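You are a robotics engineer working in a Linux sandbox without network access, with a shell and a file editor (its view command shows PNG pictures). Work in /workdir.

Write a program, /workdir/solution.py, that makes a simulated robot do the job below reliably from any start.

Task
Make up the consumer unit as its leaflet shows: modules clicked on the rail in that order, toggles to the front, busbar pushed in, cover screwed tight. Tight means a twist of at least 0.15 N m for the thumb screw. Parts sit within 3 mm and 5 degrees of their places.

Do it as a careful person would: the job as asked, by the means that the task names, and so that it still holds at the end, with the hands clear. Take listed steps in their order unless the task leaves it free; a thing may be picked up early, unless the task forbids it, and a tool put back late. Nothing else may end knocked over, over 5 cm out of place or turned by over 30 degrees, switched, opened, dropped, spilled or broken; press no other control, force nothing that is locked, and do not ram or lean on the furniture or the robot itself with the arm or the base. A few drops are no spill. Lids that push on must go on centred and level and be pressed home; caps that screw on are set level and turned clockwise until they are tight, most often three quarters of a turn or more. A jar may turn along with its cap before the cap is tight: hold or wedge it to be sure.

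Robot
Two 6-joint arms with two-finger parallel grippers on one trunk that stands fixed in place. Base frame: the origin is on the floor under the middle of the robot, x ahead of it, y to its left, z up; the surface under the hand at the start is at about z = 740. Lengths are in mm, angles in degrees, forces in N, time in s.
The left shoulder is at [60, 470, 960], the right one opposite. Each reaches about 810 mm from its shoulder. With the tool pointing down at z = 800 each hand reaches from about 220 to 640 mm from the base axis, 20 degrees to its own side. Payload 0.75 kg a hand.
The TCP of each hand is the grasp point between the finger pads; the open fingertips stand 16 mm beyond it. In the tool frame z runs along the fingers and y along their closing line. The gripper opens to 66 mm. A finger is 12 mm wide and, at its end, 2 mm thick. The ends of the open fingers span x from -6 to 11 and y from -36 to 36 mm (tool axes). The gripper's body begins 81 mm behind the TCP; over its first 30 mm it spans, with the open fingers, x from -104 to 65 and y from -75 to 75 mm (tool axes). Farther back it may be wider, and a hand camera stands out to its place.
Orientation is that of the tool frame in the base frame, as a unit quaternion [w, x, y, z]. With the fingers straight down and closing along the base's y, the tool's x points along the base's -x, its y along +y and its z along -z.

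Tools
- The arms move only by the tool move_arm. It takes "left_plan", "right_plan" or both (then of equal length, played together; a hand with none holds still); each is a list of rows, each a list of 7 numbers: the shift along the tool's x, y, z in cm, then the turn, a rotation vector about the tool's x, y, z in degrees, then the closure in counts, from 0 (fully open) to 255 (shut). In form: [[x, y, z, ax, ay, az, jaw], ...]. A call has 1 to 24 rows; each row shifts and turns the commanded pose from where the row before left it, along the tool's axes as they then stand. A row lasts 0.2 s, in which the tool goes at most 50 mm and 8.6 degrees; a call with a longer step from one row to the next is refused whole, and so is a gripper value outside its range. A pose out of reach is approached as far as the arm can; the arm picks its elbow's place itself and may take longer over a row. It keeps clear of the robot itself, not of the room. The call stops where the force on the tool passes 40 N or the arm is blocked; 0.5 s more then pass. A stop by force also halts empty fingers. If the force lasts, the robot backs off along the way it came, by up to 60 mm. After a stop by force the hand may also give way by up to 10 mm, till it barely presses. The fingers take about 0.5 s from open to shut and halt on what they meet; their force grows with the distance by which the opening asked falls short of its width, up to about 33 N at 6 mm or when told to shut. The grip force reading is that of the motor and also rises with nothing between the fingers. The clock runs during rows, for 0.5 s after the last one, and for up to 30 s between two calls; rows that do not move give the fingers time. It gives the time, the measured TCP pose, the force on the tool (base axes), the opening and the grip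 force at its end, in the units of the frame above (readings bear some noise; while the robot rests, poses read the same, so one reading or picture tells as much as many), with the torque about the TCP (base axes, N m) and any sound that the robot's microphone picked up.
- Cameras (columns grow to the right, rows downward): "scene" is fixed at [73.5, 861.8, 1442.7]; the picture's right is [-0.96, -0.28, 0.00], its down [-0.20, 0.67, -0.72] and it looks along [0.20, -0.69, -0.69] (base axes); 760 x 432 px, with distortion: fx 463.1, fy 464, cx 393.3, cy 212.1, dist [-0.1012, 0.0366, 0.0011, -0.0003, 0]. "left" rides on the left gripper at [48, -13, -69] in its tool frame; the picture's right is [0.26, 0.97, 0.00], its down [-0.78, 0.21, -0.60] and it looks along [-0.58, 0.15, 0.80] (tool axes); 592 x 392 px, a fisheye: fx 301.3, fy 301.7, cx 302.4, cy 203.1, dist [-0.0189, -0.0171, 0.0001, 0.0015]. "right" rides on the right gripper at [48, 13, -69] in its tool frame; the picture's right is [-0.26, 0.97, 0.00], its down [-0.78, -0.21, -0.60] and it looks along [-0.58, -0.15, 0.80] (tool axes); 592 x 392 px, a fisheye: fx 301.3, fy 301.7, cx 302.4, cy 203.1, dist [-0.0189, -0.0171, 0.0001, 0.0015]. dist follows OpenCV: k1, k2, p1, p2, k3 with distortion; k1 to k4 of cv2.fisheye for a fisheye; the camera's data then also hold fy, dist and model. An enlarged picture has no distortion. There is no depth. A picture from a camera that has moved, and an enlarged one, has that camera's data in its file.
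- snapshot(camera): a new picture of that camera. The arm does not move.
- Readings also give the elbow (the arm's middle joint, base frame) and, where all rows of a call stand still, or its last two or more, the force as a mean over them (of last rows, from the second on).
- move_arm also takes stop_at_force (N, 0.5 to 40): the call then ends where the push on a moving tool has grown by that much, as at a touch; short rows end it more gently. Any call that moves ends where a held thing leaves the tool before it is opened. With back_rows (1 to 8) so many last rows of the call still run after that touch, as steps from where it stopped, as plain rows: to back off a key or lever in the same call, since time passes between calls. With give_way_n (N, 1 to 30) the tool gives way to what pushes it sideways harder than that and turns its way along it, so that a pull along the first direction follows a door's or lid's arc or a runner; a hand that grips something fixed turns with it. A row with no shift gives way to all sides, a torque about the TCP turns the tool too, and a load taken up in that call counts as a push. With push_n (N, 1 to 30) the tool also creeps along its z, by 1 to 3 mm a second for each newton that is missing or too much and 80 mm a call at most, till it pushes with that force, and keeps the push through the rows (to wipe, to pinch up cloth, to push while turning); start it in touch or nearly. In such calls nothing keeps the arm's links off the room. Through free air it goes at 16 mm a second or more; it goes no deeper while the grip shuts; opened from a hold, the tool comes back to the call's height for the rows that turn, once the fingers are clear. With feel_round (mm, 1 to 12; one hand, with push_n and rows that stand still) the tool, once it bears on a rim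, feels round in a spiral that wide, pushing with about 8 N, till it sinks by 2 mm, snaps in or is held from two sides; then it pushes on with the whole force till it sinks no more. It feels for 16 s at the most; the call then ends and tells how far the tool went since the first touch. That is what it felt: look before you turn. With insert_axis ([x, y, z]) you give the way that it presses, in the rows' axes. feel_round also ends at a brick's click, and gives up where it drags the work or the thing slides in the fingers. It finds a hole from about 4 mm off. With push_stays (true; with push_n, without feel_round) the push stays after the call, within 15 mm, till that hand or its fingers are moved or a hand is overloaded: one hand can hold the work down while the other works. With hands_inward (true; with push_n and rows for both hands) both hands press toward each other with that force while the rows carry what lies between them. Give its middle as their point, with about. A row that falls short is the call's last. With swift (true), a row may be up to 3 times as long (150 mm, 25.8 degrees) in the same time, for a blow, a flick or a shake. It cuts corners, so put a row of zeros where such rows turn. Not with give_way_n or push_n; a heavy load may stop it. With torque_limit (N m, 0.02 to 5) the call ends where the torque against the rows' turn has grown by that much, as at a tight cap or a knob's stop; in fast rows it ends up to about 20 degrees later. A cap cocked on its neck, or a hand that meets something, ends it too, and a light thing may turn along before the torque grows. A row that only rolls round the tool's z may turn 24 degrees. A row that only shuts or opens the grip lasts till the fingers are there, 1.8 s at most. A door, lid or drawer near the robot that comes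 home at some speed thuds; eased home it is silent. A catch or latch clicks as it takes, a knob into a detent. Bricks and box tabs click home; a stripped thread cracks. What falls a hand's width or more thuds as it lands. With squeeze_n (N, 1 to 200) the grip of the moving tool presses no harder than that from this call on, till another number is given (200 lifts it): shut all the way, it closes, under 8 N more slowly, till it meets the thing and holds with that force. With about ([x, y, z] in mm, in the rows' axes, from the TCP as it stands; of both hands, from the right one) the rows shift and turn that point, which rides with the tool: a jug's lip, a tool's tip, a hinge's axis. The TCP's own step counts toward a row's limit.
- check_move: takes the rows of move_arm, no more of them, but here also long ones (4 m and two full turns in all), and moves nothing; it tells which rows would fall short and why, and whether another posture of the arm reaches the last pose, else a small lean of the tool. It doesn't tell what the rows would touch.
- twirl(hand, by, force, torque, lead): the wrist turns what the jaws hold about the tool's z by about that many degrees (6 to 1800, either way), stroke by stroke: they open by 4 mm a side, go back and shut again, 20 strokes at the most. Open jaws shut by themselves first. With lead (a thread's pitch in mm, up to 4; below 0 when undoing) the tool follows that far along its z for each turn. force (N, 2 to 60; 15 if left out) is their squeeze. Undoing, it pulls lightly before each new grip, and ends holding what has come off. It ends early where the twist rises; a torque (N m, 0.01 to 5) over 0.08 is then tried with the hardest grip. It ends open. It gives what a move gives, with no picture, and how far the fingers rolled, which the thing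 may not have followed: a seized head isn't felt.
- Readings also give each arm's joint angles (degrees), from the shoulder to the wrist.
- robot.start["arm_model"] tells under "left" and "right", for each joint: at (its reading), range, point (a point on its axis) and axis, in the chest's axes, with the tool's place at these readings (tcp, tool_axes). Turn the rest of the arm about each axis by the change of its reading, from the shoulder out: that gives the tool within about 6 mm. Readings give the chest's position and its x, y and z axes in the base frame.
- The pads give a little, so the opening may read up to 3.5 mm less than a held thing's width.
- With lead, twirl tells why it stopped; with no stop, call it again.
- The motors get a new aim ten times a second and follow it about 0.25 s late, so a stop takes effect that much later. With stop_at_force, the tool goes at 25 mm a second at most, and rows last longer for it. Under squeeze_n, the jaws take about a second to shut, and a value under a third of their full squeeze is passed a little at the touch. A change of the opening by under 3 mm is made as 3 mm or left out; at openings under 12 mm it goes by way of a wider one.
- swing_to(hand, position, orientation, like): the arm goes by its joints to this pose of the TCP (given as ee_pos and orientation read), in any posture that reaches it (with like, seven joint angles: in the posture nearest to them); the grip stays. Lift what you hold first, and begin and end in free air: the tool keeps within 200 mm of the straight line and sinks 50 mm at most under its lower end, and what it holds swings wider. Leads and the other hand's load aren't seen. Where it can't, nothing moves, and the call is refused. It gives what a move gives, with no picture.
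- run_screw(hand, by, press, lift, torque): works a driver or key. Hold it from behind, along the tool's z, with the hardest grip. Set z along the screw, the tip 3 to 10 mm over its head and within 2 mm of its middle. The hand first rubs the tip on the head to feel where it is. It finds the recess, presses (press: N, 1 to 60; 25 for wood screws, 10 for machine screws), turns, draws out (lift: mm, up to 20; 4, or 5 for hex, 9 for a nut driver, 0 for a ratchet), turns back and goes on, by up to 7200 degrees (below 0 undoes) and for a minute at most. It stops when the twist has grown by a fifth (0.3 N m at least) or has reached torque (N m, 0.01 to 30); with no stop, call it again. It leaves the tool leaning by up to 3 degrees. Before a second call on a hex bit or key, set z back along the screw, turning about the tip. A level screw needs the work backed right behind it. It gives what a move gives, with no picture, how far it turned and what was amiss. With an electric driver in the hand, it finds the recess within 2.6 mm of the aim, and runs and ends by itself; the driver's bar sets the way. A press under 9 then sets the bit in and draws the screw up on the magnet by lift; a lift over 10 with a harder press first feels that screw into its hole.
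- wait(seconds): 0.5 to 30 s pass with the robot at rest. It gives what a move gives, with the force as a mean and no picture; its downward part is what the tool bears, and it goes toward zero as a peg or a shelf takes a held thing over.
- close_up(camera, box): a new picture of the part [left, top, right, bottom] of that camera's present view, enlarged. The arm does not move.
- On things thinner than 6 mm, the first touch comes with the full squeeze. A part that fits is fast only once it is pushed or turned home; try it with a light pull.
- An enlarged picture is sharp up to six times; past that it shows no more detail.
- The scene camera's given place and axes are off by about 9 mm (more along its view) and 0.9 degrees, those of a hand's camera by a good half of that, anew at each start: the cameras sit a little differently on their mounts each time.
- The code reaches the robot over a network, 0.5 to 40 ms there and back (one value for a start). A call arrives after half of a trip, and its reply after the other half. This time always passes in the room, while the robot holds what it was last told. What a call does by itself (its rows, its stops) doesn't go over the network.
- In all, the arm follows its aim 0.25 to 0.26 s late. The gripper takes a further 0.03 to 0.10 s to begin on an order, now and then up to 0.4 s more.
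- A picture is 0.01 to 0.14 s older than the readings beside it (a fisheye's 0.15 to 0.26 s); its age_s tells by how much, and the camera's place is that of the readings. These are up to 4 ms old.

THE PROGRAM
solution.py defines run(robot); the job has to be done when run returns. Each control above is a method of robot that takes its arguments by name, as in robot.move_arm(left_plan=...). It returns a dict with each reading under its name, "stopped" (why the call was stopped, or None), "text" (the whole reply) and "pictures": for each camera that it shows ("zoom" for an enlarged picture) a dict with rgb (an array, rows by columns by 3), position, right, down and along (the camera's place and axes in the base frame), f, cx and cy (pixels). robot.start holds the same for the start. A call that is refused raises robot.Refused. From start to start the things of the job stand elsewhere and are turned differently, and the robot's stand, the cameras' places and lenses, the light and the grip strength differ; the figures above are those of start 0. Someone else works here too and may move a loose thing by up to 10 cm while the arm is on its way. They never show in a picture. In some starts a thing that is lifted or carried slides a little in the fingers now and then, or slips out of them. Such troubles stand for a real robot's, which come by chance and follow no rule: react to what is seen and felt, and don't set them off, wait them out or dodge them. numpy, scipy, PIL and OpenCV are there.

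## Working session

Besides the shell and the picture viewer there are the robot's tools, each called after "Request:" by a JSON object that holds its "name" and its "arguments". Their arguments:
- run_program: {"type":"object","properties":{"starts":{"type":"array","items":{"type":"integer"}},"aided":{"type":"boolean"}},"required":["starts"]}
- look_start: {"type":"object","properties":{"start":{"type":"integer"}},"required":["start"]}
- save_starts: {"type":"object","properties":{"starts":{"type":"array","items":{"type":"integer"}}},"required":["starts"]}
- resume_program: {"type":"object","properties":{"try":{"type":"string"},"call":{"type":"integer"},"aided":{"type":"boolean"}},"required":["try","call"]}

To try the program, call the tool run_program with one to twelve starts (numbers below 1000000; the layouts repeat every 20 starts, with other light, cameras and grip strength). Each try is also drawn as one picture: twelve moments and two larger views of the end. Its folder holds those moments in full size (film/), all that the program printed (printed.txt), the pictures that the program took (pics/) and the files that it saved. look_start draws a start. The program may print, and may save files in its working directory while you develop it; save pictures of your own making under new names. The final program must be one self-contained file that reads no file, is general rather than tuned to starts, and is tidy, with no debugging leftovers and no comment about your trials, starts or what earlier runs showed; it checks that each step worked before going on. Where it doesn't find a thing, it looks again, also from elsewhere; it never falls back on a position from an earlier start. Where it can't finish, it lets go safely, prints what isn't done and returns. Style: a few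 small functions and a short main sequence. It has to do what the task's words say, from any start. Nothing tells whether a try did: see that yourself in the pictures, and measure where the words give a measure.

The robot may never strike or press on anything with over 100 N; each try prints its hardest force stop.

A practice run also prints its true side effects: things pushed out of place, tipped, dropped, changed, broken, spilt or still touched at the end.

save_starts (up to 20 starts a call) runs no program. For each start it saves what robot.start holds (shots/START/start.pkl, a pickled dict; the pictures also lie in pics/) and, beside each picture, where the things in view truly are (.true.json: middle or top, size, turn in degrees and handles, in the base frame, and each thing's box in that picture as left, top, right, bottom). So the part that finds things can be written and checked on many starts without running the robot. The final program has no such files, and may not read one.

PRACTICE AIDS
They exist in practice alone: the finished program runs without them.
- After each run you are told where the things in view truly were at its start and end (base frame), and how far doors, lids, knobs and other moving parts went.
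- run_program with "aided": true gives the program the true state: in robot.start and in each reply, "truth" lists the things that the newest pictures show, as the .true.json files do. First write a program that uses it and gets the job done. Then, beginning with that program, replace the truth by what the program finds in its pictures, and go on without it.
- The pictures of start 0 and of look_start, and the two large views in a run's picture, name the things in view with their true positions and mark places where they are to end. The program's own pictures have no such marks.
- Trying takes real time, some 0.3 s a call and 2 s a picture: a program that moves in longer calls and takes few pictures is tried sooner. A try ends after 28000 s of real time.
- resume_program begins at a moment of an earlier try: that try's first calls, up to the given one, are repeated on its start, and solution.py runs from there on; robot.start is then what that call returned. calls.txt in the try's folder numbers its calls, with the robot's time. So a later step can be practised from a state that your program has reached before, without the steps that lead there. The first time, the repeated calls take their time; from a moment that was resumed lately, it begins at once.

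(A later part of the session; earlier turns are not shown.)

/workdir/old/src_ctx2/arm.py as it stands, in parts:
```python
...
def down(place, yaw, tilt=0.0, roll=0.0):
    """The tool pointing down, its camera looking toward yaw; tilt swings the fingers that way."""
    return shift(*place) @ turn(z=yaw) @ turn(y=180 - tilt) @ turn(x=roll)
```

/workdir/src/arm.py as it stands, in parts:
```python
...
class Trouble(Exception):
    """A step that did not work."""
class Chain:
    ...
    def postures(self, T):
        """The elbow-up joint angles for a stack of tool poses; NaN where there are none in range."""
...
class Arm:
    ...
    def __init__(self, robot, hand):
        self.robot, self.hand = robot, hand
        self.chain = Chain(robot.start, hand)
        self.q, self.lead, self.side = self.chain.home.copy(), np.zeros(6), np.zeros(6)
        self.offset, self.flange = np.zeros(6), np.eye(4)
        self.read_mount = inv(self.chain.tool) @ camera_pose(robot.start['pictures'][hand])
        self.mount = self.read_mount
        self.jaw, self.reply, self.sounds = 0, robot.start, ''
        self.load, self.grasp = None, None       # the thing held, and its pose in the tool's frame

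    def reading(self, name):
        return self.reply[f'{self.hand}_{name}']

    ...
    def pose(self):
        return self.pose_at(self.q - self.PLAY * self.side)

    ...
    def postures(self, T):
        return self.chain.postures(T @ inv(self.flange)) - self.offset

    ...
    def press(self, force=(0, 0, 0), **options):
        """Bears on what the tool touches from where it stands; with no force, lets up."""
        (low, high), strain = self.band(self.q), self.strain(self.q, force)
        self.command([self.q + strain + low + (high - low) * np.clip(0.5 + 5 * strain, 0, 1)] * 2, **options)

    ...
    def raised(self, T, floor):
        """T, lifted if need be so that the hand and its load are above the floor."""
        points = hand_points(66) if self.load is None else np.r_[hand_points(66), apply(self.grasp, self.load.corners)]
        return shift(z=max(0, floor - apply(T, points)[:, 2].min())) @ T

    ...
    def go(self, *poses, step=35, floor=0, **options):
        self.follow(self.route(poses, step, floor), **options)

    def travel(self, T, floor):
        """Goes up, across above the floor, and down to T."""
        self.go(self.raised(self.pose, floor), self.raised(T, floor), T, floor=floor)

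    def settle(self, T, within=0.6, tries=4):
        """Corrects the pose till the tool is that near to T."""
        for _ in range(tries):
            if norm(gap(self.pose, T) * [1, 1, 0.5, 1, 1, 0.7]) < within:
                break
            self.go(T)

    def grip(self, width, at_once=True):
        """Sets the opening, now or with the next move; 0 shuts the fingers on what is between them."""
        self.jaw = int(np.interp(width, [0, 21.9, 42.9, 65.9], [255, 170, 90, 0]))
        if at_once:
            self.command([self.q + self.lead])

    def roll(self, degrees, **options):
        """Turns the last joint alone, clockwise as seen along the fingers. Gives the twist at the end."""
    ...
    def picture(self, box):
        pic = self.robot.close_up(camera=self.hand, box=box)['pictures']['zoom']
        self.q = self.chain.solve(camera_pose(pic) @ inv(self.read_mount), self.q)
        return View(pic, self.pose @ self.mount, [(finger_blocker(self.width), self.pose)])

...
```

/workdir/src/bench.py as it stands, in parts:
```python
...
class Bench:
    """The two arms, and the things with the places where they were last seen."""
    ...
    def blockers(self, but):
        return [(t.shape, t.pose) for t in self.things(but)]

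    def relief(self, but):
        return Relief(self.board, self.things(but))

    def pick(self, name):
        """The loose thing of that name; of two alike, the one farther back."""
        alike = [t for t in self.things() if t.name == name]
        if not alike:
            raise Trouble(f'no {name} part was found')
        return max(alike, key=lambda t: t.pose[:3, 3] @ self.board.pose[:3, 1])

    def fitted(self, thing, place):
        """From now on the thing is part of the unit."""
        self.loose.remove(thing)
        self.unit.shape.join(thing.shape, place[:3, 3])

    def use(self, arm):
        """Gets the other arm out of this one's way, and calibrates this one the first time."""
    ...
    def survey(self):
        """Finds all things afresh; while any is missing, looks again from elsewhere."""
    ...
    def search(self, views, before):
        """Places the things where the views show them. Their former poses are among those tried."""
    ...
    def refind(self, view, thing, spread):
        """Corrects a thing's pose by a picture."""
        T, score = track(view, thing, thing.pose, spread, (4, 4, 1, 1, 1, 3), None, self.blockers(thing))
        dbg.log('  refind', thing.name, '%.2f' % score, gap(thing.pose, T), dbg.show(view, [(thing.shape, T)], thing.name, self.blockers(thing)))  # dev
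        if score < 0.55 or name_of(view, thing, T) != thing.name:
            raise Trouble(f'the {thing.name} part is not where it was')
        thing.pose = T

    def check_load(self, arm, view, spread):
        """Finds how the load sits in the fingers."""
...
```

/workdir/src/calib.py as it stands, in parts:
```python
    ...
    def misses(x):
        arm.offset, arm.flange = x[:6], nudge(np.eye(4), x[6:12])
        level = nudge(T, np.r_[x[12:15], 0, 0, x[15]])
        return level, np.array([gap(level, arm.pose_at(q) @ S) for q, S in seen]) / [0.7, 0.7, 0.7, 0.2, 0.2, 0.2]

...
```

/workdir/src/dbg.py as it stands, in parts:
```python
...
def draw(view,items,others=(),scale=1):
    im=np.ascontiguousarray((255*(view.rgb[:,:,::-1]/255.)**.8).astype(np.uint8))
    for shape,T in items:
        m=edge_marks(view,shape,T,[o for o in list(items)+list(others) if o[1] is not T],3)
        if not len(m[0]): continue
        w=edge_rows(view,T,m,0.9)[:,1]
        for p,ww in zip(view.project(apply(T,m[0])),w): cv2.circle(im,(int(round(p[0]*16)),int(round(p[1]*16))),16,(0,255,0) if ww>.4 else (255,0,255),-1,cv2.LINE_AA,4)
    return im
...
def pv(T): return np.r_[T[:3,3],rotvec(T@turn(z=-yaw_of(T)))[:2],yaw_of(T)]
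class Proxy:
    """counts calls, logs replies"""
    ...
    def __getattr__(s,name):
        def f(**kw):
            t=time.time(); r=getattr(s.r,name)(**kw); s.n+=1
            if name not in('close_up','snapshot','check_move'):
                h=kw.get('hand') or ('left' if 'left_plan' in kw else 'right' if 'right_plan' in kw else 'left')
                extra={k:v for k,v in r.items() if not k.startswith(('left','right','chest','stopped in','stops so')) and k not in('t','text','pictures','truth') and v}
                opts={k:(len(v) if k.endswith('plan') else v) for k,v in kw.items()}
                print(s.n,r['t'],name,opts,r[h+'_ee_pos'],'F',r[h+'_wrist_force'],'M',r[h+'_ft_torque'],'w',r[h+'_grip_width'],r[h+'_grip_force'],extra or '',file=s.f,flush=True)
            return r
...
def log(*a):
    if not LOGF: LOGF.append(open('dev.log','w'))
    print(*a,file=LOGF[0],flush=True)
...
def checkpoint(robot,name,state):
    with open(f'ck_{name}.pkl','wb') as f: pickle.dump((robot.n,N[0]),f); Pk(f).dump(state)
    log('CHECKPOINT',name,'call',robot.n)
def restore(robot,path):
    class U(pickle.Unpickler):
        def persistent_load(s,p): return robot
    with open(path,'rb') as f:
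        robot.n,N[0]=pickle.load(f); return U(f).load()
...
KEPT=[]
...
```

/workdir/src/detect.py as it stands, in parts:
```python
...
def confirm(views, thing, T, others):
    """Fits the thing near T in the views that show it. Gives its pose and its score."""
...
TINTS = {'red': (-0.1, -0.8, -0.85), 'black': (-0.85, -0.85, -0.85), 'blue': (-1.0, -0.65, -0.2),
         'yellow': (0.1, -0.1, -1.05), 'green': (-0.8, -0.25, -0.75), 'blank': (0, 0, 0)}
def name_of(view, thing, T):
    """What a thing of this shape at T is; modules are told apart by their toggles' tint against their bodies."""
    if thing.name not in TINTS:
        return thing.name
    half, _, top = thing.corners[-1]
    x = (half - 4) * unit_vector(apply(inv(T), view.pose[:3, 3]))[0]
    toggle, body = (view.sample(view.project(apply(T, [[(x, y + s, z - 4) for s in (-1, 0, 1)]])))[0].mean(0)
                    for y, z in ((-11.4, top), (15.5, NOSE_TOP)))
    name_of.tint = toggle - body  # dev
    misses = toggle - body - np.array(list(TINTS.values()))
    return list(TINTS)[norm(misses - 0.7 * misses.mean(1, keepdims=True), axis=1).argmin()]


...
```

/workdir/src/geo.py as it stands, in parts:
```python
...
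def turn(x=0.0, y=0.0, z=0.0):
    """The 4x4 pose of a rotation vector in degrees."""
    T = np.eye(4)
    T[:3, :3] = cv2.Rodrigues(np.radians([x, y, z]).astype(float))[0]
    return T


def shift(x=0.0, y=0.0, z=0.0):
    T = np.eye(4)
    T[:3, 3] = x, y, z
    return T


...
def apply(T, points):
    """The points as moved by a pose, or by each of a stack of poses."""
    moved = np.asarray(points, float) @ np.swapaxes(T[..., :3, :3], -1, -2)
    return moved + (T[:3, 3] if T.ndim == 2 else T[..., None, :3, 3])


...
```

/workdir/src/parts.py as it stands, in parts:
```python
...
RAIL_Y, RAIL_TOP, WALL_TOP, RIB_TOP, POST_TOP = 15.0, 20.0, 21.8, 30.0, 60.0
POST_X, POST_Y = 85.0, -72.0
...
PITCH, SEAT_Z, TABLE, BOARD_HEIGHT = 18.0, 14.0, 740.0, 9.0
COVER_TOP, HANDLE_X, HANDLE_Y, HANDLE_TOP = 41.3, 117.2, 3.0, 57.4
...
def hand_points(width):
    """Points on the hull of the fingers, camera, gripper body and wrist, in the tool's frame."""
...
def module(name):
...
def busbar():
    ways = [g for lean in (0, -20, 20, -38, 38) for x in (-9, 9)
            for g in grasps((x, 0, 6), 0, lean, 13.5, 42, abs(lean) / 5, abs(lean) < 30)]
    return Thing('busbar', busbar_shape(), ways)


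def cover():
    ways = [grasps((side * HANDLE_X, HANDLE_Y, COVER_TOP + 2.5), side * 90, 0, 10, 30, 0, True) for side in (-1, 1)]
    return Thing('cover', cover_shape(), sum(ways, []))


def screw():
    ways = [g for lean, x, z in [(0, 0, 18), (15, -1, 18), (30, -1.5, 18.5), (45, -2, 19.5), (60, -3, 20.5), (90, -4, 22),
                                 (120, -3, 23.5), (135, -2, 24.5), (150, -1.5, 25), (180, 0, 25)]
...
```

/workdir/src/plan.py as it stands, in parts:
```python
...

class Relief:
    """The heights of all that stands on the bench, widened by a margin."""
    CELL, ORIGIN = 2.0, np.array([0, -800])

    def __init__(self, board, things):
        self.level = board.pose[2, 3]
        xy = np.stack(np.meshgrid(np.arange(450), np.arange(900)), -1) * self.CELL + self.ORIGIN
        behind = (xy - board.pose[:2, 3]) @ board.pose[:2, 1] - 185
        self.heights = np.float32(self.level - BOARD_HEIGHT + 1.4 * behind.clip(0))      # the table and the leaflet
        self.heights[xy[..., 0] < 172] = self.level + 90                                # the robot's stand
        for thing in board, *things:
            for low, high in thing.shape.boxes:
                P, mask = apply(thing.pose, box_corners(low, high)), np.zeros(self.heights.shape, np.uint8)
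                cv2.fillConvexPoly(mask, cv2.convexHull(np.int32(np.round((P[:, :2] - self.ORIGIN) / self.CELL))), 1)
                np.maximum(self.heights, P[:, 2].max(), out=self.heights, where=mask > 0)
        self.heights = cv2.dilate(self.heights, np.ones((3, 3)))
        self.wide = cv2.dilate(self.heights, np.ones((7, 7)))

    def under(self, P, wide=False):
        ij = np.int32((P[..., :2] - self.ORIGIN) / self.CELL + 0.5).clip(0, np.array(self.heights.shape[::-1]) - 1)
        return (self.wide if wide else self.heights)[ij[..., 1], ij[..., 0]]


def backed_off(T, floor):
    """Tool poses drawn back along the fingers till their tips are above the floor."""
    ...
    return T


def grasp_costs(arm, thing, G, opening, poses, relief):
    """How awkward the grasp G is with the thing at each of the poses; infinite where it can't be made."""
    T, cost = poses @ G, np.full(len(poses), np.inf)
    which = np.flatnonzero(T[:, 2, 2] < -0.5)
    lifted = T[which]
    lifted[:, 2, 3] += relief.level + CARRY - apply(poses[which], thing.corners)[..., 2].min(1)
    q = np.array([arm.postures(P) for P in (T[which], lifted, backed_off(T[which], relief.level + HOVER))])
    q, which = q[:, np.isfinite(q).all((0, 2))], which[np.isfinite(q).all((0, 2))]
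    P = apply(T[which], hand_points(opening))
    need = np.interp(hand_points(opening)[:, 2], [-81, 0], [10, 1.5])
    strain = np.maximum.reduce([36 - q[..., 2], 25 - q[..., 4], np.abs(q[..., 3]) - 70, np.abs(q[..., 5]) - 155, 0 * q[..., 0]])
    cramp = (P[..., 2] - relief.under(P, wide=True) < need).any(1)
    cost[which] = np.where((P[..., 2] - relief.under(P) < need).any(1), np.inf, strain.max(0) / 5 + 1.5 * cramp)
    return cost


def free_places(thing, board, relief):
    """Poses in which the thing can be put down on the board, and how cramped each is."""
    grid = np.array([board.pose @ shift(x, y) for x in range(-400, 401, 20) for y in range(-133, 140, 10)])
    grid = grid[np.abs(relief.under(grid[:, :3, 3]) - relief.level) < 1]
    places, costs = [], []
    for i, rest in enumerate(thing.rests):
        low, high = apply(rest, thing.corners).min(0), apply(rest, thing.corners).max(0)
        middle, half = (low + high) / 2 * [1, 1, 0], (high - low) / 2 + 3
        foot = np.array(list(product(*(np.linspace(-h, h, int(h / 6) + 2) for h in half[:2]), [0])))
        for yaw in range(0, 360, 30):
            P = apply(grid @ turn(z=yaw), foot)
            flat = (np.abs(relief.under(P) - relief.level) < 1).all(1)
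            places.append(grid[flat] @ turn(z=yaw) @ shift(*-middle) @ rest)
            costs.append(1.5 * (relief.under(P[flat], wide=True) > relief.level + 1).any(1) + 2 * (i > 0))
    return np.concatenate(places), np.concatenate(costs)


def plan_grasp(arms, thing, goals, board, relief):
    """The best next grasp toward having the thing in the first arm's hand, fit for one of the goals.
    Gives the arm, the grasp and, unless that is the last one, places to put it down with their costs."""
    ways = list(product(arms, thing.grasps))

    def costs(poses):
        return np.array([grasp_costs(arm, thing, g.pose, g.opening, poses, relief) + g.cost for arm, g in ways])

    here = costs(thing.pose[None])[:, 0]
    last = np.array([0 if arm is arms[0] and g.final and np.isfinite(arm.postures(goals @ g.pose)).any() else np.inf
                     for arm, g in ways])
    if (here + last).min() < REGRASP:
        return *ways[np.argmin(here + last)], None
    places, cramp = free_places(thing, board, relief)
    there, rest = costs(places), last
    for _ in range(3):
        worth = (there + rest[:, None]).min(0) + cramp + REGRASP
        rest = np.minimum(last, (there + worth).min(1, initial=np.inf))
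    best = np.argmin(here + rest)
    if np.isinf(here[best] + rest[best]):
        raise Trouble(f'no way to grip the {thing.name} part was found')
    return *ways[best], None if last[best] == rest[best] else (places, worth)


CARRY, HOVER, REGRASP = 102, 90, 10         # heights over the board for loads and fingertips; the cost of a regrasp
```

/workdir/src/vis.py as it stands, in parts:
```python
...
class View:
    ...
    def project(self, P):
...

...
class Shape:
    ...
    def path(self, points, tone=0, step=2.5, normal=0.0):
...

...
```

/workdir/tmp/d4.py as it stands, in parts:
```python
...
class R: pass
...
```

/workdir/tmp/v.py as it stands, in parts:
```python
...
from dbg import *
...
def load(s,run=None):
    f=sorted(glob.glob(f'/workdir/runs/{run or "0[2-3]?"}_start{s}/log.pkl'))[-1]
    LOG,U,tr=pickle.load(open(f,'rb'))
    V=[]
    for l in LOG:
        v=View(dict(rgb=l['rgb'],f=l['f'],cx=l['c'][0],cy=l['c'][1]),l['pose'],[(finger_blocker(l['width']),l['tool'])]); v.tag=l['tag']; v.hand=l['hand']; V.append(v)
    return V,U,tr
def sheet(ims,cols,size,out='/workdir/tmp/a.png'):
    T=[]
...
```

```bash
cd /workdir; python3 - <<'E'
def sub(f,a,b):
    s=open(f).read(); assert s.count(a)==1,(f,a,s.count(a)); open(f,'w').write(s.replace(a,b))
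sub('src/detect.py','''    return list(TINTS)[norm(misses - 0.7 * misses.mean(1, keepdims=True), axis=1).argmin()]
''','''    misses = norm(misses - 0.7 * misses.mean(1, keepdims=True), axis=1)
    return list(TINTS)[misses.argmin()] if misses.min() < 0.45 else None
''')
s=open('src/plan.py').read()
a=s.index('def grasp_costs('); b=s.index('def free_places(')
s=s[:a]+'''def grasp_costs(arm, thing, G, opening, poses, relief, fingers=True):
    """How awkward the grasp G is with the thing at each of the poses; infinite where it can't be made.
    Without fingers, only the rest of the hand has to keep clear."""
    T, cost = poses @ G, np.full(len(poses), np.inf)
    which = np.flatnonzero(T[:, 2, 2] < -0.49)
    lifted = T[which]
    lifted[:, 2, 3] += relief.level + CARRY - apply(poses[which], thing.corners)[..., 2].min(1)
    q = np.array([arm.postures(P) for P in (T[which], lifted, backed_off(T[which], relief.level + HOVER))])
    q, which = q[:, np.isfinite(q).all((0, 2))], which[np.isfinite(q).all((0, 2))]
    points = hand_points(opening)[fingers | (hand_points(opening)[:, 2] < -30)]
    P, need = apply(T[which], points), np.interp(points[:, 2], [-81, 0], [10, 1.5])
    strain = np.maximum.reduce([36 - q[..., 2], 25 - q[..., 4], np.abs(q[..., 3]) - 70, np.abs(q[..., 5]) - 155, 0 * q[..., 0]])
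    awkward = strain.max(0) / 5 + np.abs(q[0, :, 3::2]).sum(1) / 500 + 1.5 * (P[..., 2] - relief.under(P, wide=True) < need).any(1)
    cost[which] = np.where((P[..., 2] - relief.under(P) < need).any(1), np.inf, awkward)
    return cost


'''+s[b:]
a=s.index('def plan_grasp(')
s=s[:a]+'''def plan_grasp(arms, thing, goal, board, relief):
    """The best next grasp toward having the thing in the first arm's hand, fit to go to the goal. Gives
    the arm, the grasp and, unless that is the last one, places to put it down with their costs."""
    ways = list(product(arms, thing.grasps))

    def costs(poses):
        return np.array([grasp_costs(arm, thing, g.pose, g.opening, poses, relief) + g.cost for arm, g in ways])

    now = costs(thing.pose @ thing.twins)
    last = np.array([grasp_costs(arm, thing, g.pose, g.opening, goal @ thing.twins, relief, fingers=False).min()
                     if arm is arms[0] and g.final else np.inf for arm, g in ways])
    here, rest = now.min(1), last
    if (here + last).min() > REGRASP:
        places, cramp = free_places(thing, board, relief)
        there = costs(places)
        for _ in range(3):
            worth = (there + rest[:, None]).min(0) + cramp + REGRASP
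            rest = np.minimum(last, (there + worth).min(1, initial=np.inf))
    best = np.argmin(here + rest)
    if np.isinf(here[best] + rest[best]):
        raise Trouble(f'no way to grip the {thing.name} part was found')
    thing.pose = thing.pose @ thing.twins[now[best].argmin()]
    return *ways[best], None if last[best] == rest[best] else (places, worth)
'''
s=s.replace('''class Relief:''','''CARRY, HOVER, REGRASP = 102, 90, 10         # heights over the board for loads and fingertips; the cost of a regrasp


class Relief:''')
open('src/plan.py','w').write(s)
sub('src/arm.py','''        self.load, self.grasp = None, None       # the thing held, and its pose in the tool's frame
''','''        self.load, self.grasp = None, None       # the thing held, and its pose in the tool's frame
        self.opening = 66                        # wide enough to let go of it
''')
E
cat > src/job.py <<'E'
from bench import *


# ---------------------------------------------------------------- handling

WIDE = [110, 0, 490, 330]       # the part of a hand camera's view that shows the load and what is under it


class Seat:
    """A place for an arm's load, fixed to the unit or the board. Offsets are in the base's axes."""

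    def __init__(self, bench, arm, base, place):
        self.bench, self.arm, self.base, self.place = bench, arm, base, place

    def tool(self, x=0.0, y=0.0, z=0.0):
        return self.base.pose @ shift(x, y, z) @ self.place @ inv(self.arm.grasp)

    def off(self):
        return gap(self.place, inv(self.base.pose) @ self.arm.pose @ self.arm.grasp)

    def look(self, spread=3):
        """Finds the load and the unit afresh."""
        arm, size = self.arm, norm(self.arm.load.corners[-1] - self.arm.load.middle)
        view = arm.picture([0, 0, 592, 392] if size > 100 else WIDE)
        near = view if size > 30 else arm.look(apply(arm.pose @ arm.grasp, arm.load.corners))
        self.bench.check_load(arm, near, (1.5, 0.5, 1.5, 2 if size > 100 else 1, 1.5 if size > 30 else 3, 1))
        self.bench.refind(view, self.base, (spread, spread, 1.5, 0.3, 0.3, spread / 3))
        dbg.log(' off', self.off())  # dev

    def approach(self, *offsets):
        """Brings the load over the seat and nearer, offset by offset, with a look at each."""
        self.arm.travel(self.tool(*offsets[0]), self.bench.level + CARRY)
        self.look(6)
        for offset in offsets[1:]:
            self.arm.go(self.tool(*offset), step=np.clip(offset[2] / 2, 3, 20))
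            self.look()

    def lower(self, hunt=((0, 0),), slack=2.0, force=2.0):
        """Lets the load down lightly; where it catches, lifts it a little and tries the hunt's next offset."""
        trim = np.zeros(2)
        for i, offset in enumerate(hunt):
            if i:
                self.arm.go(self.tool(*(offset + trim), self.off()[2] + 5), step=2.5)
            before = np.inf
            while self.off()[2] < before - 1.5:
                before = self.off()[2]
                self.arm.go(self.tool(*(offset + trim), max(before - 4, -0.5)), step=2, push=(0, 0, -force))
                dbg.log(' lower', offset + trim, self.off(), self.arm.reading('wrist_force'))  # dev
                if self.off()[2] < slack:
                    return
            trim = (trim + 0.7 * (offset - self.off()[:2])).clip(-3, 3)
        raise Trouble(f'the {self.arm.load.name} part would not go down into its place')


def take(bench, arm, thing, grasp):
    """Looks at the thing afresh, grips it, lifts it and sees how it sits in the fingers."""
    bench.use(arm)
    arm.opening = grasp.opening
    arm.grip(grasp.opening, at_once=False)
    hover = backed_off(thing.pose @ grasp.pose, bench.level + HOVER)
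    aside = hover @ shift(np.clip(apply(inv(grasp.pose), thing.corners)[:, 0].max() - 35, 0, 45))
    arm.travel(hover if np.isnan(arm.postures(aside)).any() else aside, bench.level + HOVER + 10)
    tilt = 0.4 if np.abs(thing.pose[2, :3]).max() > 0.998 else 3
    bench.refind(arm.look(apply(thing.pose, thing.corners), 25), thing, (6, 6, 1 + tilt, tilt, tilt, 3 if thing.name != 'screw' else 6))
    T = thing.pose @ grasp.pose
    arm.go(backed_off(T, bench.level + HOVER), T @ shift(z=-24), step=20)
    arm.go(T, step=8)
    arm.settle(T, 1.5, 2)
    dbg.log('  settled', gap(T, arm.pose))  # dev
    arm.grip(0)
    if not -3.5 < arm.width - grasp.span < 2.5:
        raise Trouble(f'the fingers missed the {thing.name} part')
    arm.load, arm.grasp = thing, inv(arm.pose) @ thing.pose
    arm.go(arm.raised(T, bench.level + CARRY), step=20)
    bench.check_load(arm, arm.look(apply(arm.pose @ arm.grasp, thing.corners)), (3, 0.7, 3, 4 if thing.name == 'cover' else 1, 3, 1))
    dbg.log('  grip vs plan', gap(grasp.pose, inv(arm.grasp)))  # dev


def let_go(bench, arm, opening=None):
    """Lets up, opens the fingers and draws them back."""
    arm.press()
    if arm.load:
        arm.load.pose, arm.load = arm.pose @ arm.grasp, None
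    arm.grip(opening or arm.opening)
    arm.go(backed_off(arm.pose, bench.level + HOVER), step=20)


def put_down(bench, arm, places, costs):
    """Sets the load down at the best of the places that its present grasp allows."""
    thing = arm.load
    costs = costs + grasp_costs(arm, thing, inv(arm.grasp), arm.opening, places, bench.relief(thing))
    if np.isinf(costs.min(initial=np.inf)):
        raise Trouble(f'there is no room to put the {thing.name} part down')
    seat = Seat(bench, arm, bench.board, inv(bench.board.pose) @ places[np.argmin(costs)])
    dbg.log(' put down', dbg.pv(seat.place), costs.min())  # dev
    arm.travel(seat.tool(z=7), bench.level + CARRY)
    seat.lower(slack=3)
    let_go(bench, arm)


def fetch(bench, name, place):
    """Gets a thing into the left hand, gripped so that it can go to a place in the unit; gives that seat."""
    arm, thing = bench.left, bench.left.load or bench.pick(name)
    for _ in range(5):
        if arm.load:
            costs = grasp_costs(arm, thing, inv(arm.grasp), arm.opening, bench.unit.pose @ place @ thing.twins, bench.relief(thing), False)
            return Seat(bench, arm, bench.unit, place @ thing.twins[costs.argmin()])
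        taker, grasp, onward = plan_grasp(bench.arms, thing, bench.unit.pose @ place, bench.board, bench.relief(thing))
        dbg.log('TAKE', thing.name, taker.hand, dbg.pv(thing.pose), 'tool z', (thing.pose @ grasp.pose)[:3, 2], grasp[1:], 't', arm.reply['t'])  # dev
        take(bench, taker, thing, grasp)
        if onward:
            put_down(bench, taker, *onward)
    raise Trouble(f'the {name} part could not be brought into the left hand')


# ---------------------------------------------------------------- the steps

MODULES = [('red', -81), ('black', -45), ('blue', -18), ('yellow', 0), ('blue', 18),
           ('green', 36), ('yellow', 54), ('green', 72), ('blank', 90)]
BUSBAR_X, BUSBAR_Y = 18, -33
SPIRAL = [(0, 0), (0, 0), (0, -1.5), (0, 1.5), (-1.5, 0), (1.5, 0)]


def click_on(bench, name, x):
    """Clicks a module on the rail."""
    seat = fetch(bench, name, shift(x, RAIL_Y, SEAT_Z))
    arm, thing = seat.arm, seat.arm.load
    seat.approach((5, 0, 88), (4, 2, 27))
    arm.sounds = ''
    arm.go(seat.tool(0.4, 2, 24), seat.tool(0.4, 1.5, 14), seat.tool(0.4, 0, 9), step=4)
    seat.look()
    seat.lower([(0.4, 0), (0.4, 0), (0.4, -1), (0.4, 1), (0, -2), (0, 2)], slack=2.5)
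    for force in range(8, 29, 4):
        if 'snap' not in arm.sounds:
            arm.press(-force * bench.unit.pose[:3, 2])
            dbg.log(' press', force, seat.off(), arm.reading('wrist_force'), arm.sounds)  # dev
    arm.press()
    if 'snap' not in arm.sounds:
        raise Trouble(f'the {name} module did not click')
    bench.fitted(thing, seat.place)
    let_go(bench, arm)


def lay_busbar(bench):
    """Lays the busbar on the ribs, with its teeth before the modules' terminals."""
    seat = fetch(bench, 'busbar', shift(BUSBAR_X, -52, RIB_TOP))
    seat.approach((0, 0, 72), (0, 0, 34), (0, 0, 7))
    seat.arm.settle(seat.tool(0, 0, 5), 1.0, 2)
    seat.lower(slack=1.5)
    seat.look()
    if (np.abs(seat.off()[[0, 2, 5]]) > [1.8, 2.5, 2]).any():
        raise Trouble('the busbar lies askew')
    let_go(bench, seat.arm, 20)


def push_busbar(bench):
    """Pushes the busbar in with the fingertips."""
    arm, unit, bar = bench.left, bench.unit, bench.pick('busbar')

    def tips(y, z=36):
        return unit.pose @ shift(BUSBAR_X, y, z) @ down((0, 0, 0), -90, -15) @ shift(-7.35, 0, -16.4)

    def look():
        view = arm.picture(WIDE)
        bench.refind(view, unit, (3, 3, 1.5, 0.3, 0.3, 1))
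        bench.refind(view, bar, (6, 6, 1, 1, 1, 2))
        dbg.log(' bar', dbg.pv(inv(unit.pose) @ bar.pose), 'tip', apply(inv(unit.pose) @ arm.pose, [7.35, 0, 16.4]), arm.reading('wrist_force'))  # dev
        return gap(shift(BUSBAR_X, BUSBAR_Y, RIB_TOP), inv(unit.pose) @ bar.pose)

    bench.use(arm)
    arm.grip(44, at_once=False)
    arm.travel(tips(-68, 70), bench.level + HOVER)
    y = BUSBAR_Y + look()[1] - 15
    arm.go(tips(y), step=8)
    arm.settle(tips(y + 3), 1.5, 2)
    for y in np.linspace(y + 9, BUSBAR_Y - 7, 3):
        look()
        arm.go(tips(y), step=3)
        bar.pose = unit.pose @ shift(BUSBAR_X, min(BUSBAR_Y, y + 7.5), RIB_TOP)
    for force in 8, 14, 20:
        arm.press(force * unit.pose[:3, 1])
        off = look()
        if off[1] > -1.2:
            break
    arm.press()
    arm.go(tips(-52, 38), tips(-57, 90), step=10)
    if (np.abs(off) > [2.5, 2, 2.5, 5, 4, 3]).any():
        raise Trouble('the busbar did not go in')
    bench.fitted(bar, shift(BUSBAR_X, BUSBAR_Y, RIB_TOP))


def put_cover_on(bench):
    seat = fetch(bench, 'cover', shift(z=WALL_TOP))
    arm, thing = seat.arm, seat.arm.load
    seat.approach((0, 0, 85), (0, 0, 50), (0, 0, 30), (0, 0, 20))
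    arm.settle(seat.tool(z=18), 0.8, 3)
    seat.lower(SPIRAL, slack=2.5, force=0.1)
    seat.look()
    let_go(bench, arm, 18)
    view = arm.picture([0, 0, 592, 392])
    bench.refind(view, thing, (3, 3, 3, 1, 1, 1))
    bench.refind(view, bench.unit, (2, 2, 1.5, 0.3, 0.3, 0.7))
    off = gap(seat.place, inv(bench.unit.pose) @ thing.pose)
    dbg.log(' cover', off)  # dev
    if (np.abs(off) > [2.8, 2.8, 3, 2, 2, 1.5]).any():
        raise Trouble('the cover does not sit right')
    bench.fitted(thing, shift(*off[:2]) @ seat.place)


def stand_screw(bench, x):
    """Stands a screw in the post at x."""
    seat = fetch(bench, 'screw', shift(x, POST_Y, POST_TOP - 3))
    thing = seat.arm.load
    seat.approach((0, 0, 43), (0, 0, 16), (0, 0, 9))
    seat.arm.settle(seat.tool(z=8), 0.8, 3)
    seat.lower(SPIRAL, slack=1.8, force=0.1)
    seat.look()
    if seat.off()[2] > 2.5:
        raise Trouble('the screw did not sink into its post')
    let_go(bench, seat.arm, 32)
    bench.loose.remove(thing)


def turn_screw(bench, x, strokes, till_tight):
    """Turns the screw in the post at x down, stroke by stroke, with a grip that slips before the thread would strip."""
    arm, unit, knob = bench.left, bench.unit, screw()
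    knob.pose = unit.pose @ shift(x, POST_Y, POST_TOP - 5)
    bearing = np.degrees(np.arctan2(*(knob.pose[:3, 3] - arm.chain.points[0])[1::-1]))

    def tool(yaw, z=COVER_TOP + WALL_TOP + 6.5):
        return down([*knob.pose[:2, 3], unit.pose[2, 3] + z], bearing + yaw) @ shift(z=-16.4)

    def look():
        bench.refind(arm.picture(WIDE), unit, (3, 3, 1.5, 0.3, 0.3, 1))
        knob.pose = unit.pose @ shift(x, POST_Y, POST_TOP - 5)
        bench.refind(arm.look(apply(knob.pose, knob.corners)), knob, (1, 1, 3, 1, 1, 1))
        dbg.log(' knob', dbg.pv(inv(unit.pose) @ knob.pose))  # dev
        return (inv(unit.pose) @ knob.pose)[2, 3]

    bench.use(arm)
    arm.opening = 34
    arm.grip(34, at_once=False)
    arm.travel(tool(0, 105), bench.level + HOVER + 10)
    look()
    arm.go(tool(0), step=8)
    for _ in range(strokes):
        arm.roll(arm.q[5] + arm.lead[5] - 105)
        arm.settle(tool(105), 1.8, 2)
        arm.press()
        arm.grip(0)
        if abs(arm.width - 22) > 3:
            raise Trouble('the fingers missed the screw')
        twist = arm.roll(205, torque_limit=0.2)
        dbg.log(' stroke %.3f' % twist, arm.q[5].round(), arm.width, arm.reply['stopped'], arm.sounds)  # dev
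        if twist > 0.1 or arm.reply['stopped']:
            twist = np.mean([arm.roll(8) for _ in range(5)][1:])
            dbg.log('  twist %.3f' % twist)  # dev
        arm.press()
        arm.grip(34)
        if twist > 0.19:
            break
    arm.go(tool(np.clip(arm.q[5], -105, 105), 105), step=15)
    if till_tight and (twist < 0.19 or look() > POST_TOP - 6.5):
        raise Trouble('the screw did not get tight')


# ---------------------------------------------------------------- the job

def recover(bench, afresh):
    """Draws the working hand back. Unless it keeps its load for another try, all things are found again."""
    arm = bench.working
    if arm.load and arm.width < 4:
        arm.load = None
    if not arm.load:
        let_go(bench, arm)
    else:
        arm.go(arm.raised(shift(z=10) @ arm.pose, bench.level + CARRY), step=10)
        if arm is bench.left and not afresh:
            return
        put_down(bench, arm, *free_places(arm.load, bench.board, bench.relief(arm.load)))
    bench.survey()


def attempt(bench, step, *arguments):
    """Does a step; after trouble, tidies up and tries it again."""
    for tries in range(5):
        try:
            if tries:
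                recover(bench, afresh=tries % 2 == 0)
            return step(bench, *arguments)
        except (Trouble, bench.left.robot.Refused) as trouble:
            print(f'Trouble: {trouble}.')
            dbg.log('TROUBLE', trouble, bench.working.reply['t'])  # dev
    raise Trouble('there was too much trouble')


def clear_away(bench):
    """Puts down what is still held and takes both hands out of the way."""
    for arm in bench.arms:
        try:
            if arm.load:
                put_down(bench, arm, *free_places(arm.load, bench.board, bench.relief(arm.load)))
            arm.travel(bench.PARKED[arm.hand], 880)
        except (Trouble, arm.robot.Refused) as trouble:
            print(f'Trouble: {trouble}.')


def plan_of_work():
    return [('find the parts', Bench.survey),
            *[(f'click the {name} module on', click_on, name, x) for name, x in MODULES],
            ('lay the busbar', lay_busbar), ('push the busbar in', push_busbar), ('put the cover on', put_cover_on),
            ('stand the right screw', stand_screw, POST_X), ('start the right screw', turn_screw, POST_X, 2, False),
            ('stand the left screw', stand_screw, -POST_X), ('tighten the left screw', turn_screw, -POST_X, 18, True),
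            ('tighten the right screw', turn_screw, POST_X, 18, True)]
E
cat > src/exp.py <<'E'
from dbg import *
from job import *
ORDER=[n for n,x in MODULES]
def new(robot): return Bench(robot,[cover(),*map(module,ORDER),busbar(),screw(),screw()])
def refresh(b):
    for t in b.loose:
        n=busbar() if t.name=='busbar' else cover() if t.name=='cover' else screw() if t.name=='screw' else module(t.name)
        t.__dict__.update({k:v for k,v in n.__dict__.items() if k!='pose'})
    return b
def work(robot,ck=None,last=99,leaf=False):
    """runs the job from the start or from a checkpoint file (named by the steps done)"""
    robot=Proxy(robot); first=int(ck.split('_')[-1][:-4]) if ck else 0
    b=refresh(restore(robot,'/workdir/runs/'+ck)) if ck else new(robot)
    try:
        if not ck: b.use(b.left)
        if leaf:
            L=b.left; L.go(down(apply(b.unit.pose,[50,110,290]),0,30),rest=1); cv2.imwrite('leaf.jpg',L.picture([140,0,470,260]).rgb[::-1,::-1,::-1])
        for i,(what,*step) in list(enumerate(plan_of_work()))[first:last]:
            log('STEP',i,what); attempt(b,*step); checkpoint(robot,str(i+1),b)
            if KEPT: pickle.dump((KEPT,b.unit.pose,robot.start.get('truth')),open(f'log{i}.pkl','wb')); KEPT.clear()
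        log('DONE',b.working.reply['t'],'cpu',time.process_time())
    except Trouble as e:
        print('NOT DONE',what,e); log('FAILED',what)
    finally:
        if KEPT: pickle.dump((KEPT,b.unit.pose,robot.start.get('truth')),open('log99.pkl','wb'))
    if last==99: clear_away(b)
E
sed -i 's#/log.pkl#/log0.pkl#' tmp/v.py; for d in runs/028*; do mv $d/log.pkl $d/log0.pkl 2>/dev/null; done
cat > solution.py <<'E'
import sys; sys.path.insert(0,'/workdir/src')
from exp import *
def run(robot): work(robot,leaf=True)
E
python3 -m pyflakes src/*.py 2>/dev/null | grep -v "may be undefined\|unable to detect" | head; cat > tmp/p2.py <<'E'
from d4 import *
for s in map(int,sys.argv[1:]):
    V,U,tr=load(s); r=R(); r.start=pickle.load(open(f'/workdir/shots/{s}/start.pkl','rb'))
    b=new(r); b.unit.pose=U; b.level=U[2,3]; b.search([v for v in V if v.tag[0]=='s'],b.blockers(None))
    print('start',s,[t.name for t in b.loose if t.pose is None])
    for name,place in [*[(n,shift(x,15,14)) for n,x in MODULES],('busbar',shift(18,-52,30)),('cover',shift(z=WALL_TOP)),('screw',shift(85,-72,57)),('screw',shift(-85,-72,57))]:
        t=time.time(); out=[]
        try:
            th=b.pick(name)
            for k in range(4):
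                rel=b.relief(th); a,g,on=plan_grasp(b.arms,th,b.unit.pose@place,b.board,rel)
                out.append('%s%s c%.0f'%(a.hand[0],(th.pose@g.pose)[:3,2].round(1),g.cost))
                if not on: break
                c=on[1]+grasp_costs(a,th,g.pose,g.opening,on[0],rel); th.pose=on[0][c.argmin()]; out.append('->%s'%(inv(b.board.pose)@th.pose)[:3,3].round())
            if name=='screw': b.loose.remove(th)
            else: b.fitted(th,place)
        except Trouble as e: out.append(str(e))
        if len(out)>2 or name in('screw','busbar','cover') or 'no ' in out[-1]: print('  ',name,*out,'%.1fs'%(time.time()-t))
E
cd tmp; python3 p2.py 0 14 13 2>&1 | cut -c1-200
```

```text
start 0 ['green']
   red r[-0. -0. -1.] c0 ->[180.   7.   0.] l[-0. -0. -1.] c0 0.5s
   black r[ 0. -0. -1.] c0 ->[180.   7.   0.] l[-0. -0. -1.] c0 0.5s
   blue r[ 0. -0. -1.] c0 ->[180.  17.   0.] l[-0. -0. -1.] c0 0.6s
   yellow r[-0. -0. -1.] c0 ->[180.  17.   0.] l[-0. -0. -1.] c0 0.6s
   blue r[ 0.  0. -1.] c0 ->[180.  17.   0.] l[-0. -0. -1.] c0 0.6s
   green r[ 0.  0. -1.] c0 ->[180.  17.   0.] l[-0. -0. -1.] c0 0.6s
   green no green part was found 0.0s
   blank r[ 0. -0. -1.] c0 ->[180.  17.   0.] l[-0. -0. -1.] c0 0.6s
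   busbar l[ 0.  0. -1.] c0 0.1s
   cover l[-0.  0. -1.] c0 0.1s
   screw no way to grip the screw part was found 2.2s
   screw no way to grip the screw part was found 2.2s
start 14 ['blue', 'green', 'green', 'screw']
   red l[ 0.  -0.4 -0.9] c1 ->[-240.  107.    0.] l[-0. -0. -1.] c0 0.4s
   black l[ 0.  -0.4 -0.9] c1 ->[-240.  107.    0.] l[-0. -0. -1.] c0 0.5s
   blue r[-0. -0. -1.] c0 ->[ 220. -123.    0.] l[-0. -0. -1.] c0 0.6s
   yellow r[ 0. -0. -1.] c0 ->[ 220. -123.    0.] l[-0. -0. -1.] c0 0.6s
   blue no blue part was found 0.0s
   green no green part was found 0.0s
   green no green part was found 0.0s
   blank r[-0. -0. -1.] c0 ->[ 220. -123.    0.] l[-0. -0. -1.] c0 0.6s
   busbar l[-0.  0. -1.] c0 0.1s
   cover l[-0. -0. -1.] c0 0.1s
   screw l[ 0.  0. -1.] c0 0.1s
   screw no screw part was found 0.0s
start 13 []
   red no way to grip the red part was found 0.3s
   blue r[-0.  0. -1.] c0 ->[260.   7.   0.] l[-0. -0. -1.] c0 0.6s
   yellow r[ 0.  0. -1.] c0 ->[260.   7.   0.] l[-0. -0. -1.] c0 0.5s
   blue r[-0.  0. -1.] c0 ->[260.   7.   0.] l[-0. -0. -1.] c0 0.5s
   blank r[-0.  0. -1.] c0 ->[ 200. -123.   -0.] l[-0. -0. -1.] c0 0.6s
   busbar l[ 0. -0. -1.] c0 0.1s
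   cover l[ 0. -0. -1.] c0 0.1s
   screw l[ 0. -0. -1.] c0 0.1s
   screw l[ 0.  0. -1.] c0 0.1s
```

```bash
cd /workdir/tmp; cat > d5.py <<'E'
from d4 import *
import collections
D=collections.defaultdict(list)
for s in map(int,sys.argv[1:]):
    V,U,tr=load(s); u=[t for t in tr if t['name']=='consumer unit'][0]; U0=shift(*u['centre'][:2],749)@turn(z=u['yaw']); C=U@inv(U0)
    views=[v for v in V if v.tag[0]=='s']
    for t in tr:
        n=t['name'].split()[0]
        if n in TINTS and not t['tilt']:
            th=module(n); T,sc,name=confirm(views,th,C@shift(*t['centre'][:2],749)@turn(z=t['yaw']),[])
            D[n].append(np.r_[name_of.tint,sc])
            if name!=n or sc<.72: print(s,n,name,'%.2f'%sc,name_of.tint)
for n,v in D.items():
    v=np.array([x for x in v if x[3]>.7]); c=v[:,:3]-v[:,:3].mean(1,keepdims=True); print(n,np.median(v,0),'chroma',np.median(c,0),c.std(0),'bright',v[:,:3].mean(1).min().round(2),v[:,:3].mean(1).max().round(2))
E
python3 d5.py 0 1 3 5 6 7 9 10 11 13 14
```

```text
0 green blank 0.89 [0.13 0.66 0.2 ]
1 red blank 0.77 [ 0.01 -0.01 -0.12]
1 blue blue 0.67 [-0.56 -0.37 -0.03]
1 yellow yellow 0.68 [-0.12 -0.28 -1.14]
1 green green 0.71 [-0.67 -0.3  -0.7 ]
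1 yellow blank 0.74 [0.01 0.02 0.01]
1 green green 0.71 [-0.91 -0.37 -0.91]
3 green black 0.85 [-0.63 -0.73 -0.85]
5 yellow blank 0.83 [ 0.19  0.18 -0.28]
5 green blank 0.87 [-0.18  0.1  -0.17]
6 blue blank 0.83 [-0.43 -0.29 -0.01]
6 yellow black 0.63 [-1.04 -1.1  -1.25]
7 yellow blank 0.73 [ 0.12  0.09 -0.43]
7 green blank 0.84 [-0.24  0.03 -0.29]
9 blue blue 0.64 [-0.53 -0.32  0.03]
9 yellow yellow 0.32 [-0.18 -0.38 -1.27]
9 blue blue 0.58 [-0.81 -0.6  -0.22]
9 green green 0.62 [-0.39 -0.05 -0.37]
9 yellow yellow 0.65 [ 0.1  -0.06 -0.8 ]
9 green green 0.62 [-0.76 -0.36 -0.71]
9 blank blank 0.56 [-0.  0.  0.]
10 yellow blank 0.56 [ 0.22  0.2  -0.3 ]
10 blue blank 0.83 [-0.1   0.02  0.28]
10 green blank 0.87 [-0.19 -0.28 -0.4 ]
10 blank black 0.77 [-0.37 -0.43 -0.54]
11 blue blank 0.57 [-0.44 -0.37 -0.09]
11 yellow yellow 0.55 [ 0.01 -0.11 -0.87]
11 blue blue 0.52 [-1.1  -0.68 -0.13]
11 green green 0.58 [-0.5  -0.3  -0.51]
11 blank blank 0.65 [-0.06 -0.05 -0.01]
13 blue blank 0.91 [-0.03 -0.03 -0.03]
14 red red 0.71 [ 0.02 -0.96 -1.09]
14 black black 0.68 [-0.9  -0.89 -0.83]
14 blue blue 0.64 [-0.55 -0.32  0.06]
14 yellow blank 0.59 [0.2  0.23 0.25]
14 blue blank 0.51 [-0.34 -0.3  -0.2 ]
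14 green green 0.65 [-0.45 -0.09 -0.41]
14 green blank 0.65 [-0.36 -0.29 -0.41]
14 blank blank 0.64 [0. 0. 0.]
red [ 0.02 -0.95 -1.04  0.81] chroma [ 0.68 -0.31 -0.38] [0.21 0.11 0.1 ] bright -0.77 -0.04
black [-0.84 -0.83 -0.77  0.89] chroma [-0.01 -0.01  0.02] [0.01 0.01 0.02] bright -1.05 -0.75
blue [-0.79 -0.46 -0.03  0.83] chroma [-0.4  -0.04  0.42] [0.12 0.01 0.12] bright -0.5 0.07
yellow [ 0.14  0.02 -0.97  0.82] chroma [ 0.44  0.29 -0.74] [0.14 0.08 0.22] bright -0.49 0.1
green [-0.58 -0.21 -0.58  0.85] chroma [-0.14  0.29 -0.14] [0.09 0.1  0.02] bright -0.74 0.33
blank [0.   0.   0.   0.85] chroma [-0.  0.  0.] [0.03 0.01 0.03] bright -0.45 0.01
```

```bash
cd /workdir/tmp; cat > d6.py <<'E'
from d4 import *
import detect
ims=[]
old=detect.name_of
def spy(view,thing,T):
    n=old(view,thing,T); spy.last=view,T; return n
detect.name_of=spy
for s in map(int,sys.argv[1:]):
    V,U,tr=load(s); u=[t for t in tr if t['name']=='consumer unit'][0]; U0=shift(*u['centre'][:2],749)@turn(z=u['yaw']); C=U@inv(U0)
    views=[v for v in V if v.tag[0]=='s']
    for t in tr:
        n=t['name'].split()[0]
        if n in TINTS and not t['tilt']:
            th=module(n); T,sc,name=confirm(views,th,C@shift(*t['centre'][:2],749)@turn(z=t['yaw']),[])
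            if name!=n and sc>.7:
                v,G=spy.last; im=draw(v,[(th.shape,G)]); c=v.project(apply(G,[0,0,60])).astype(int).clip(80,511)
                for p in v.project(apply(G,[(0,-11.4,68),(0,15.5,59)])): cv2.circle(im,tuple(map(int,p)),3,(0,0,255),1)
                ims.append(im[c[1]-80:c[1]+80,c[0]-80:c[0]+80])
sheet(ims[:12],6,240)
E
python3 d6.py 0 1 3 5 6 7 10 13
```

```text
(no output)
```

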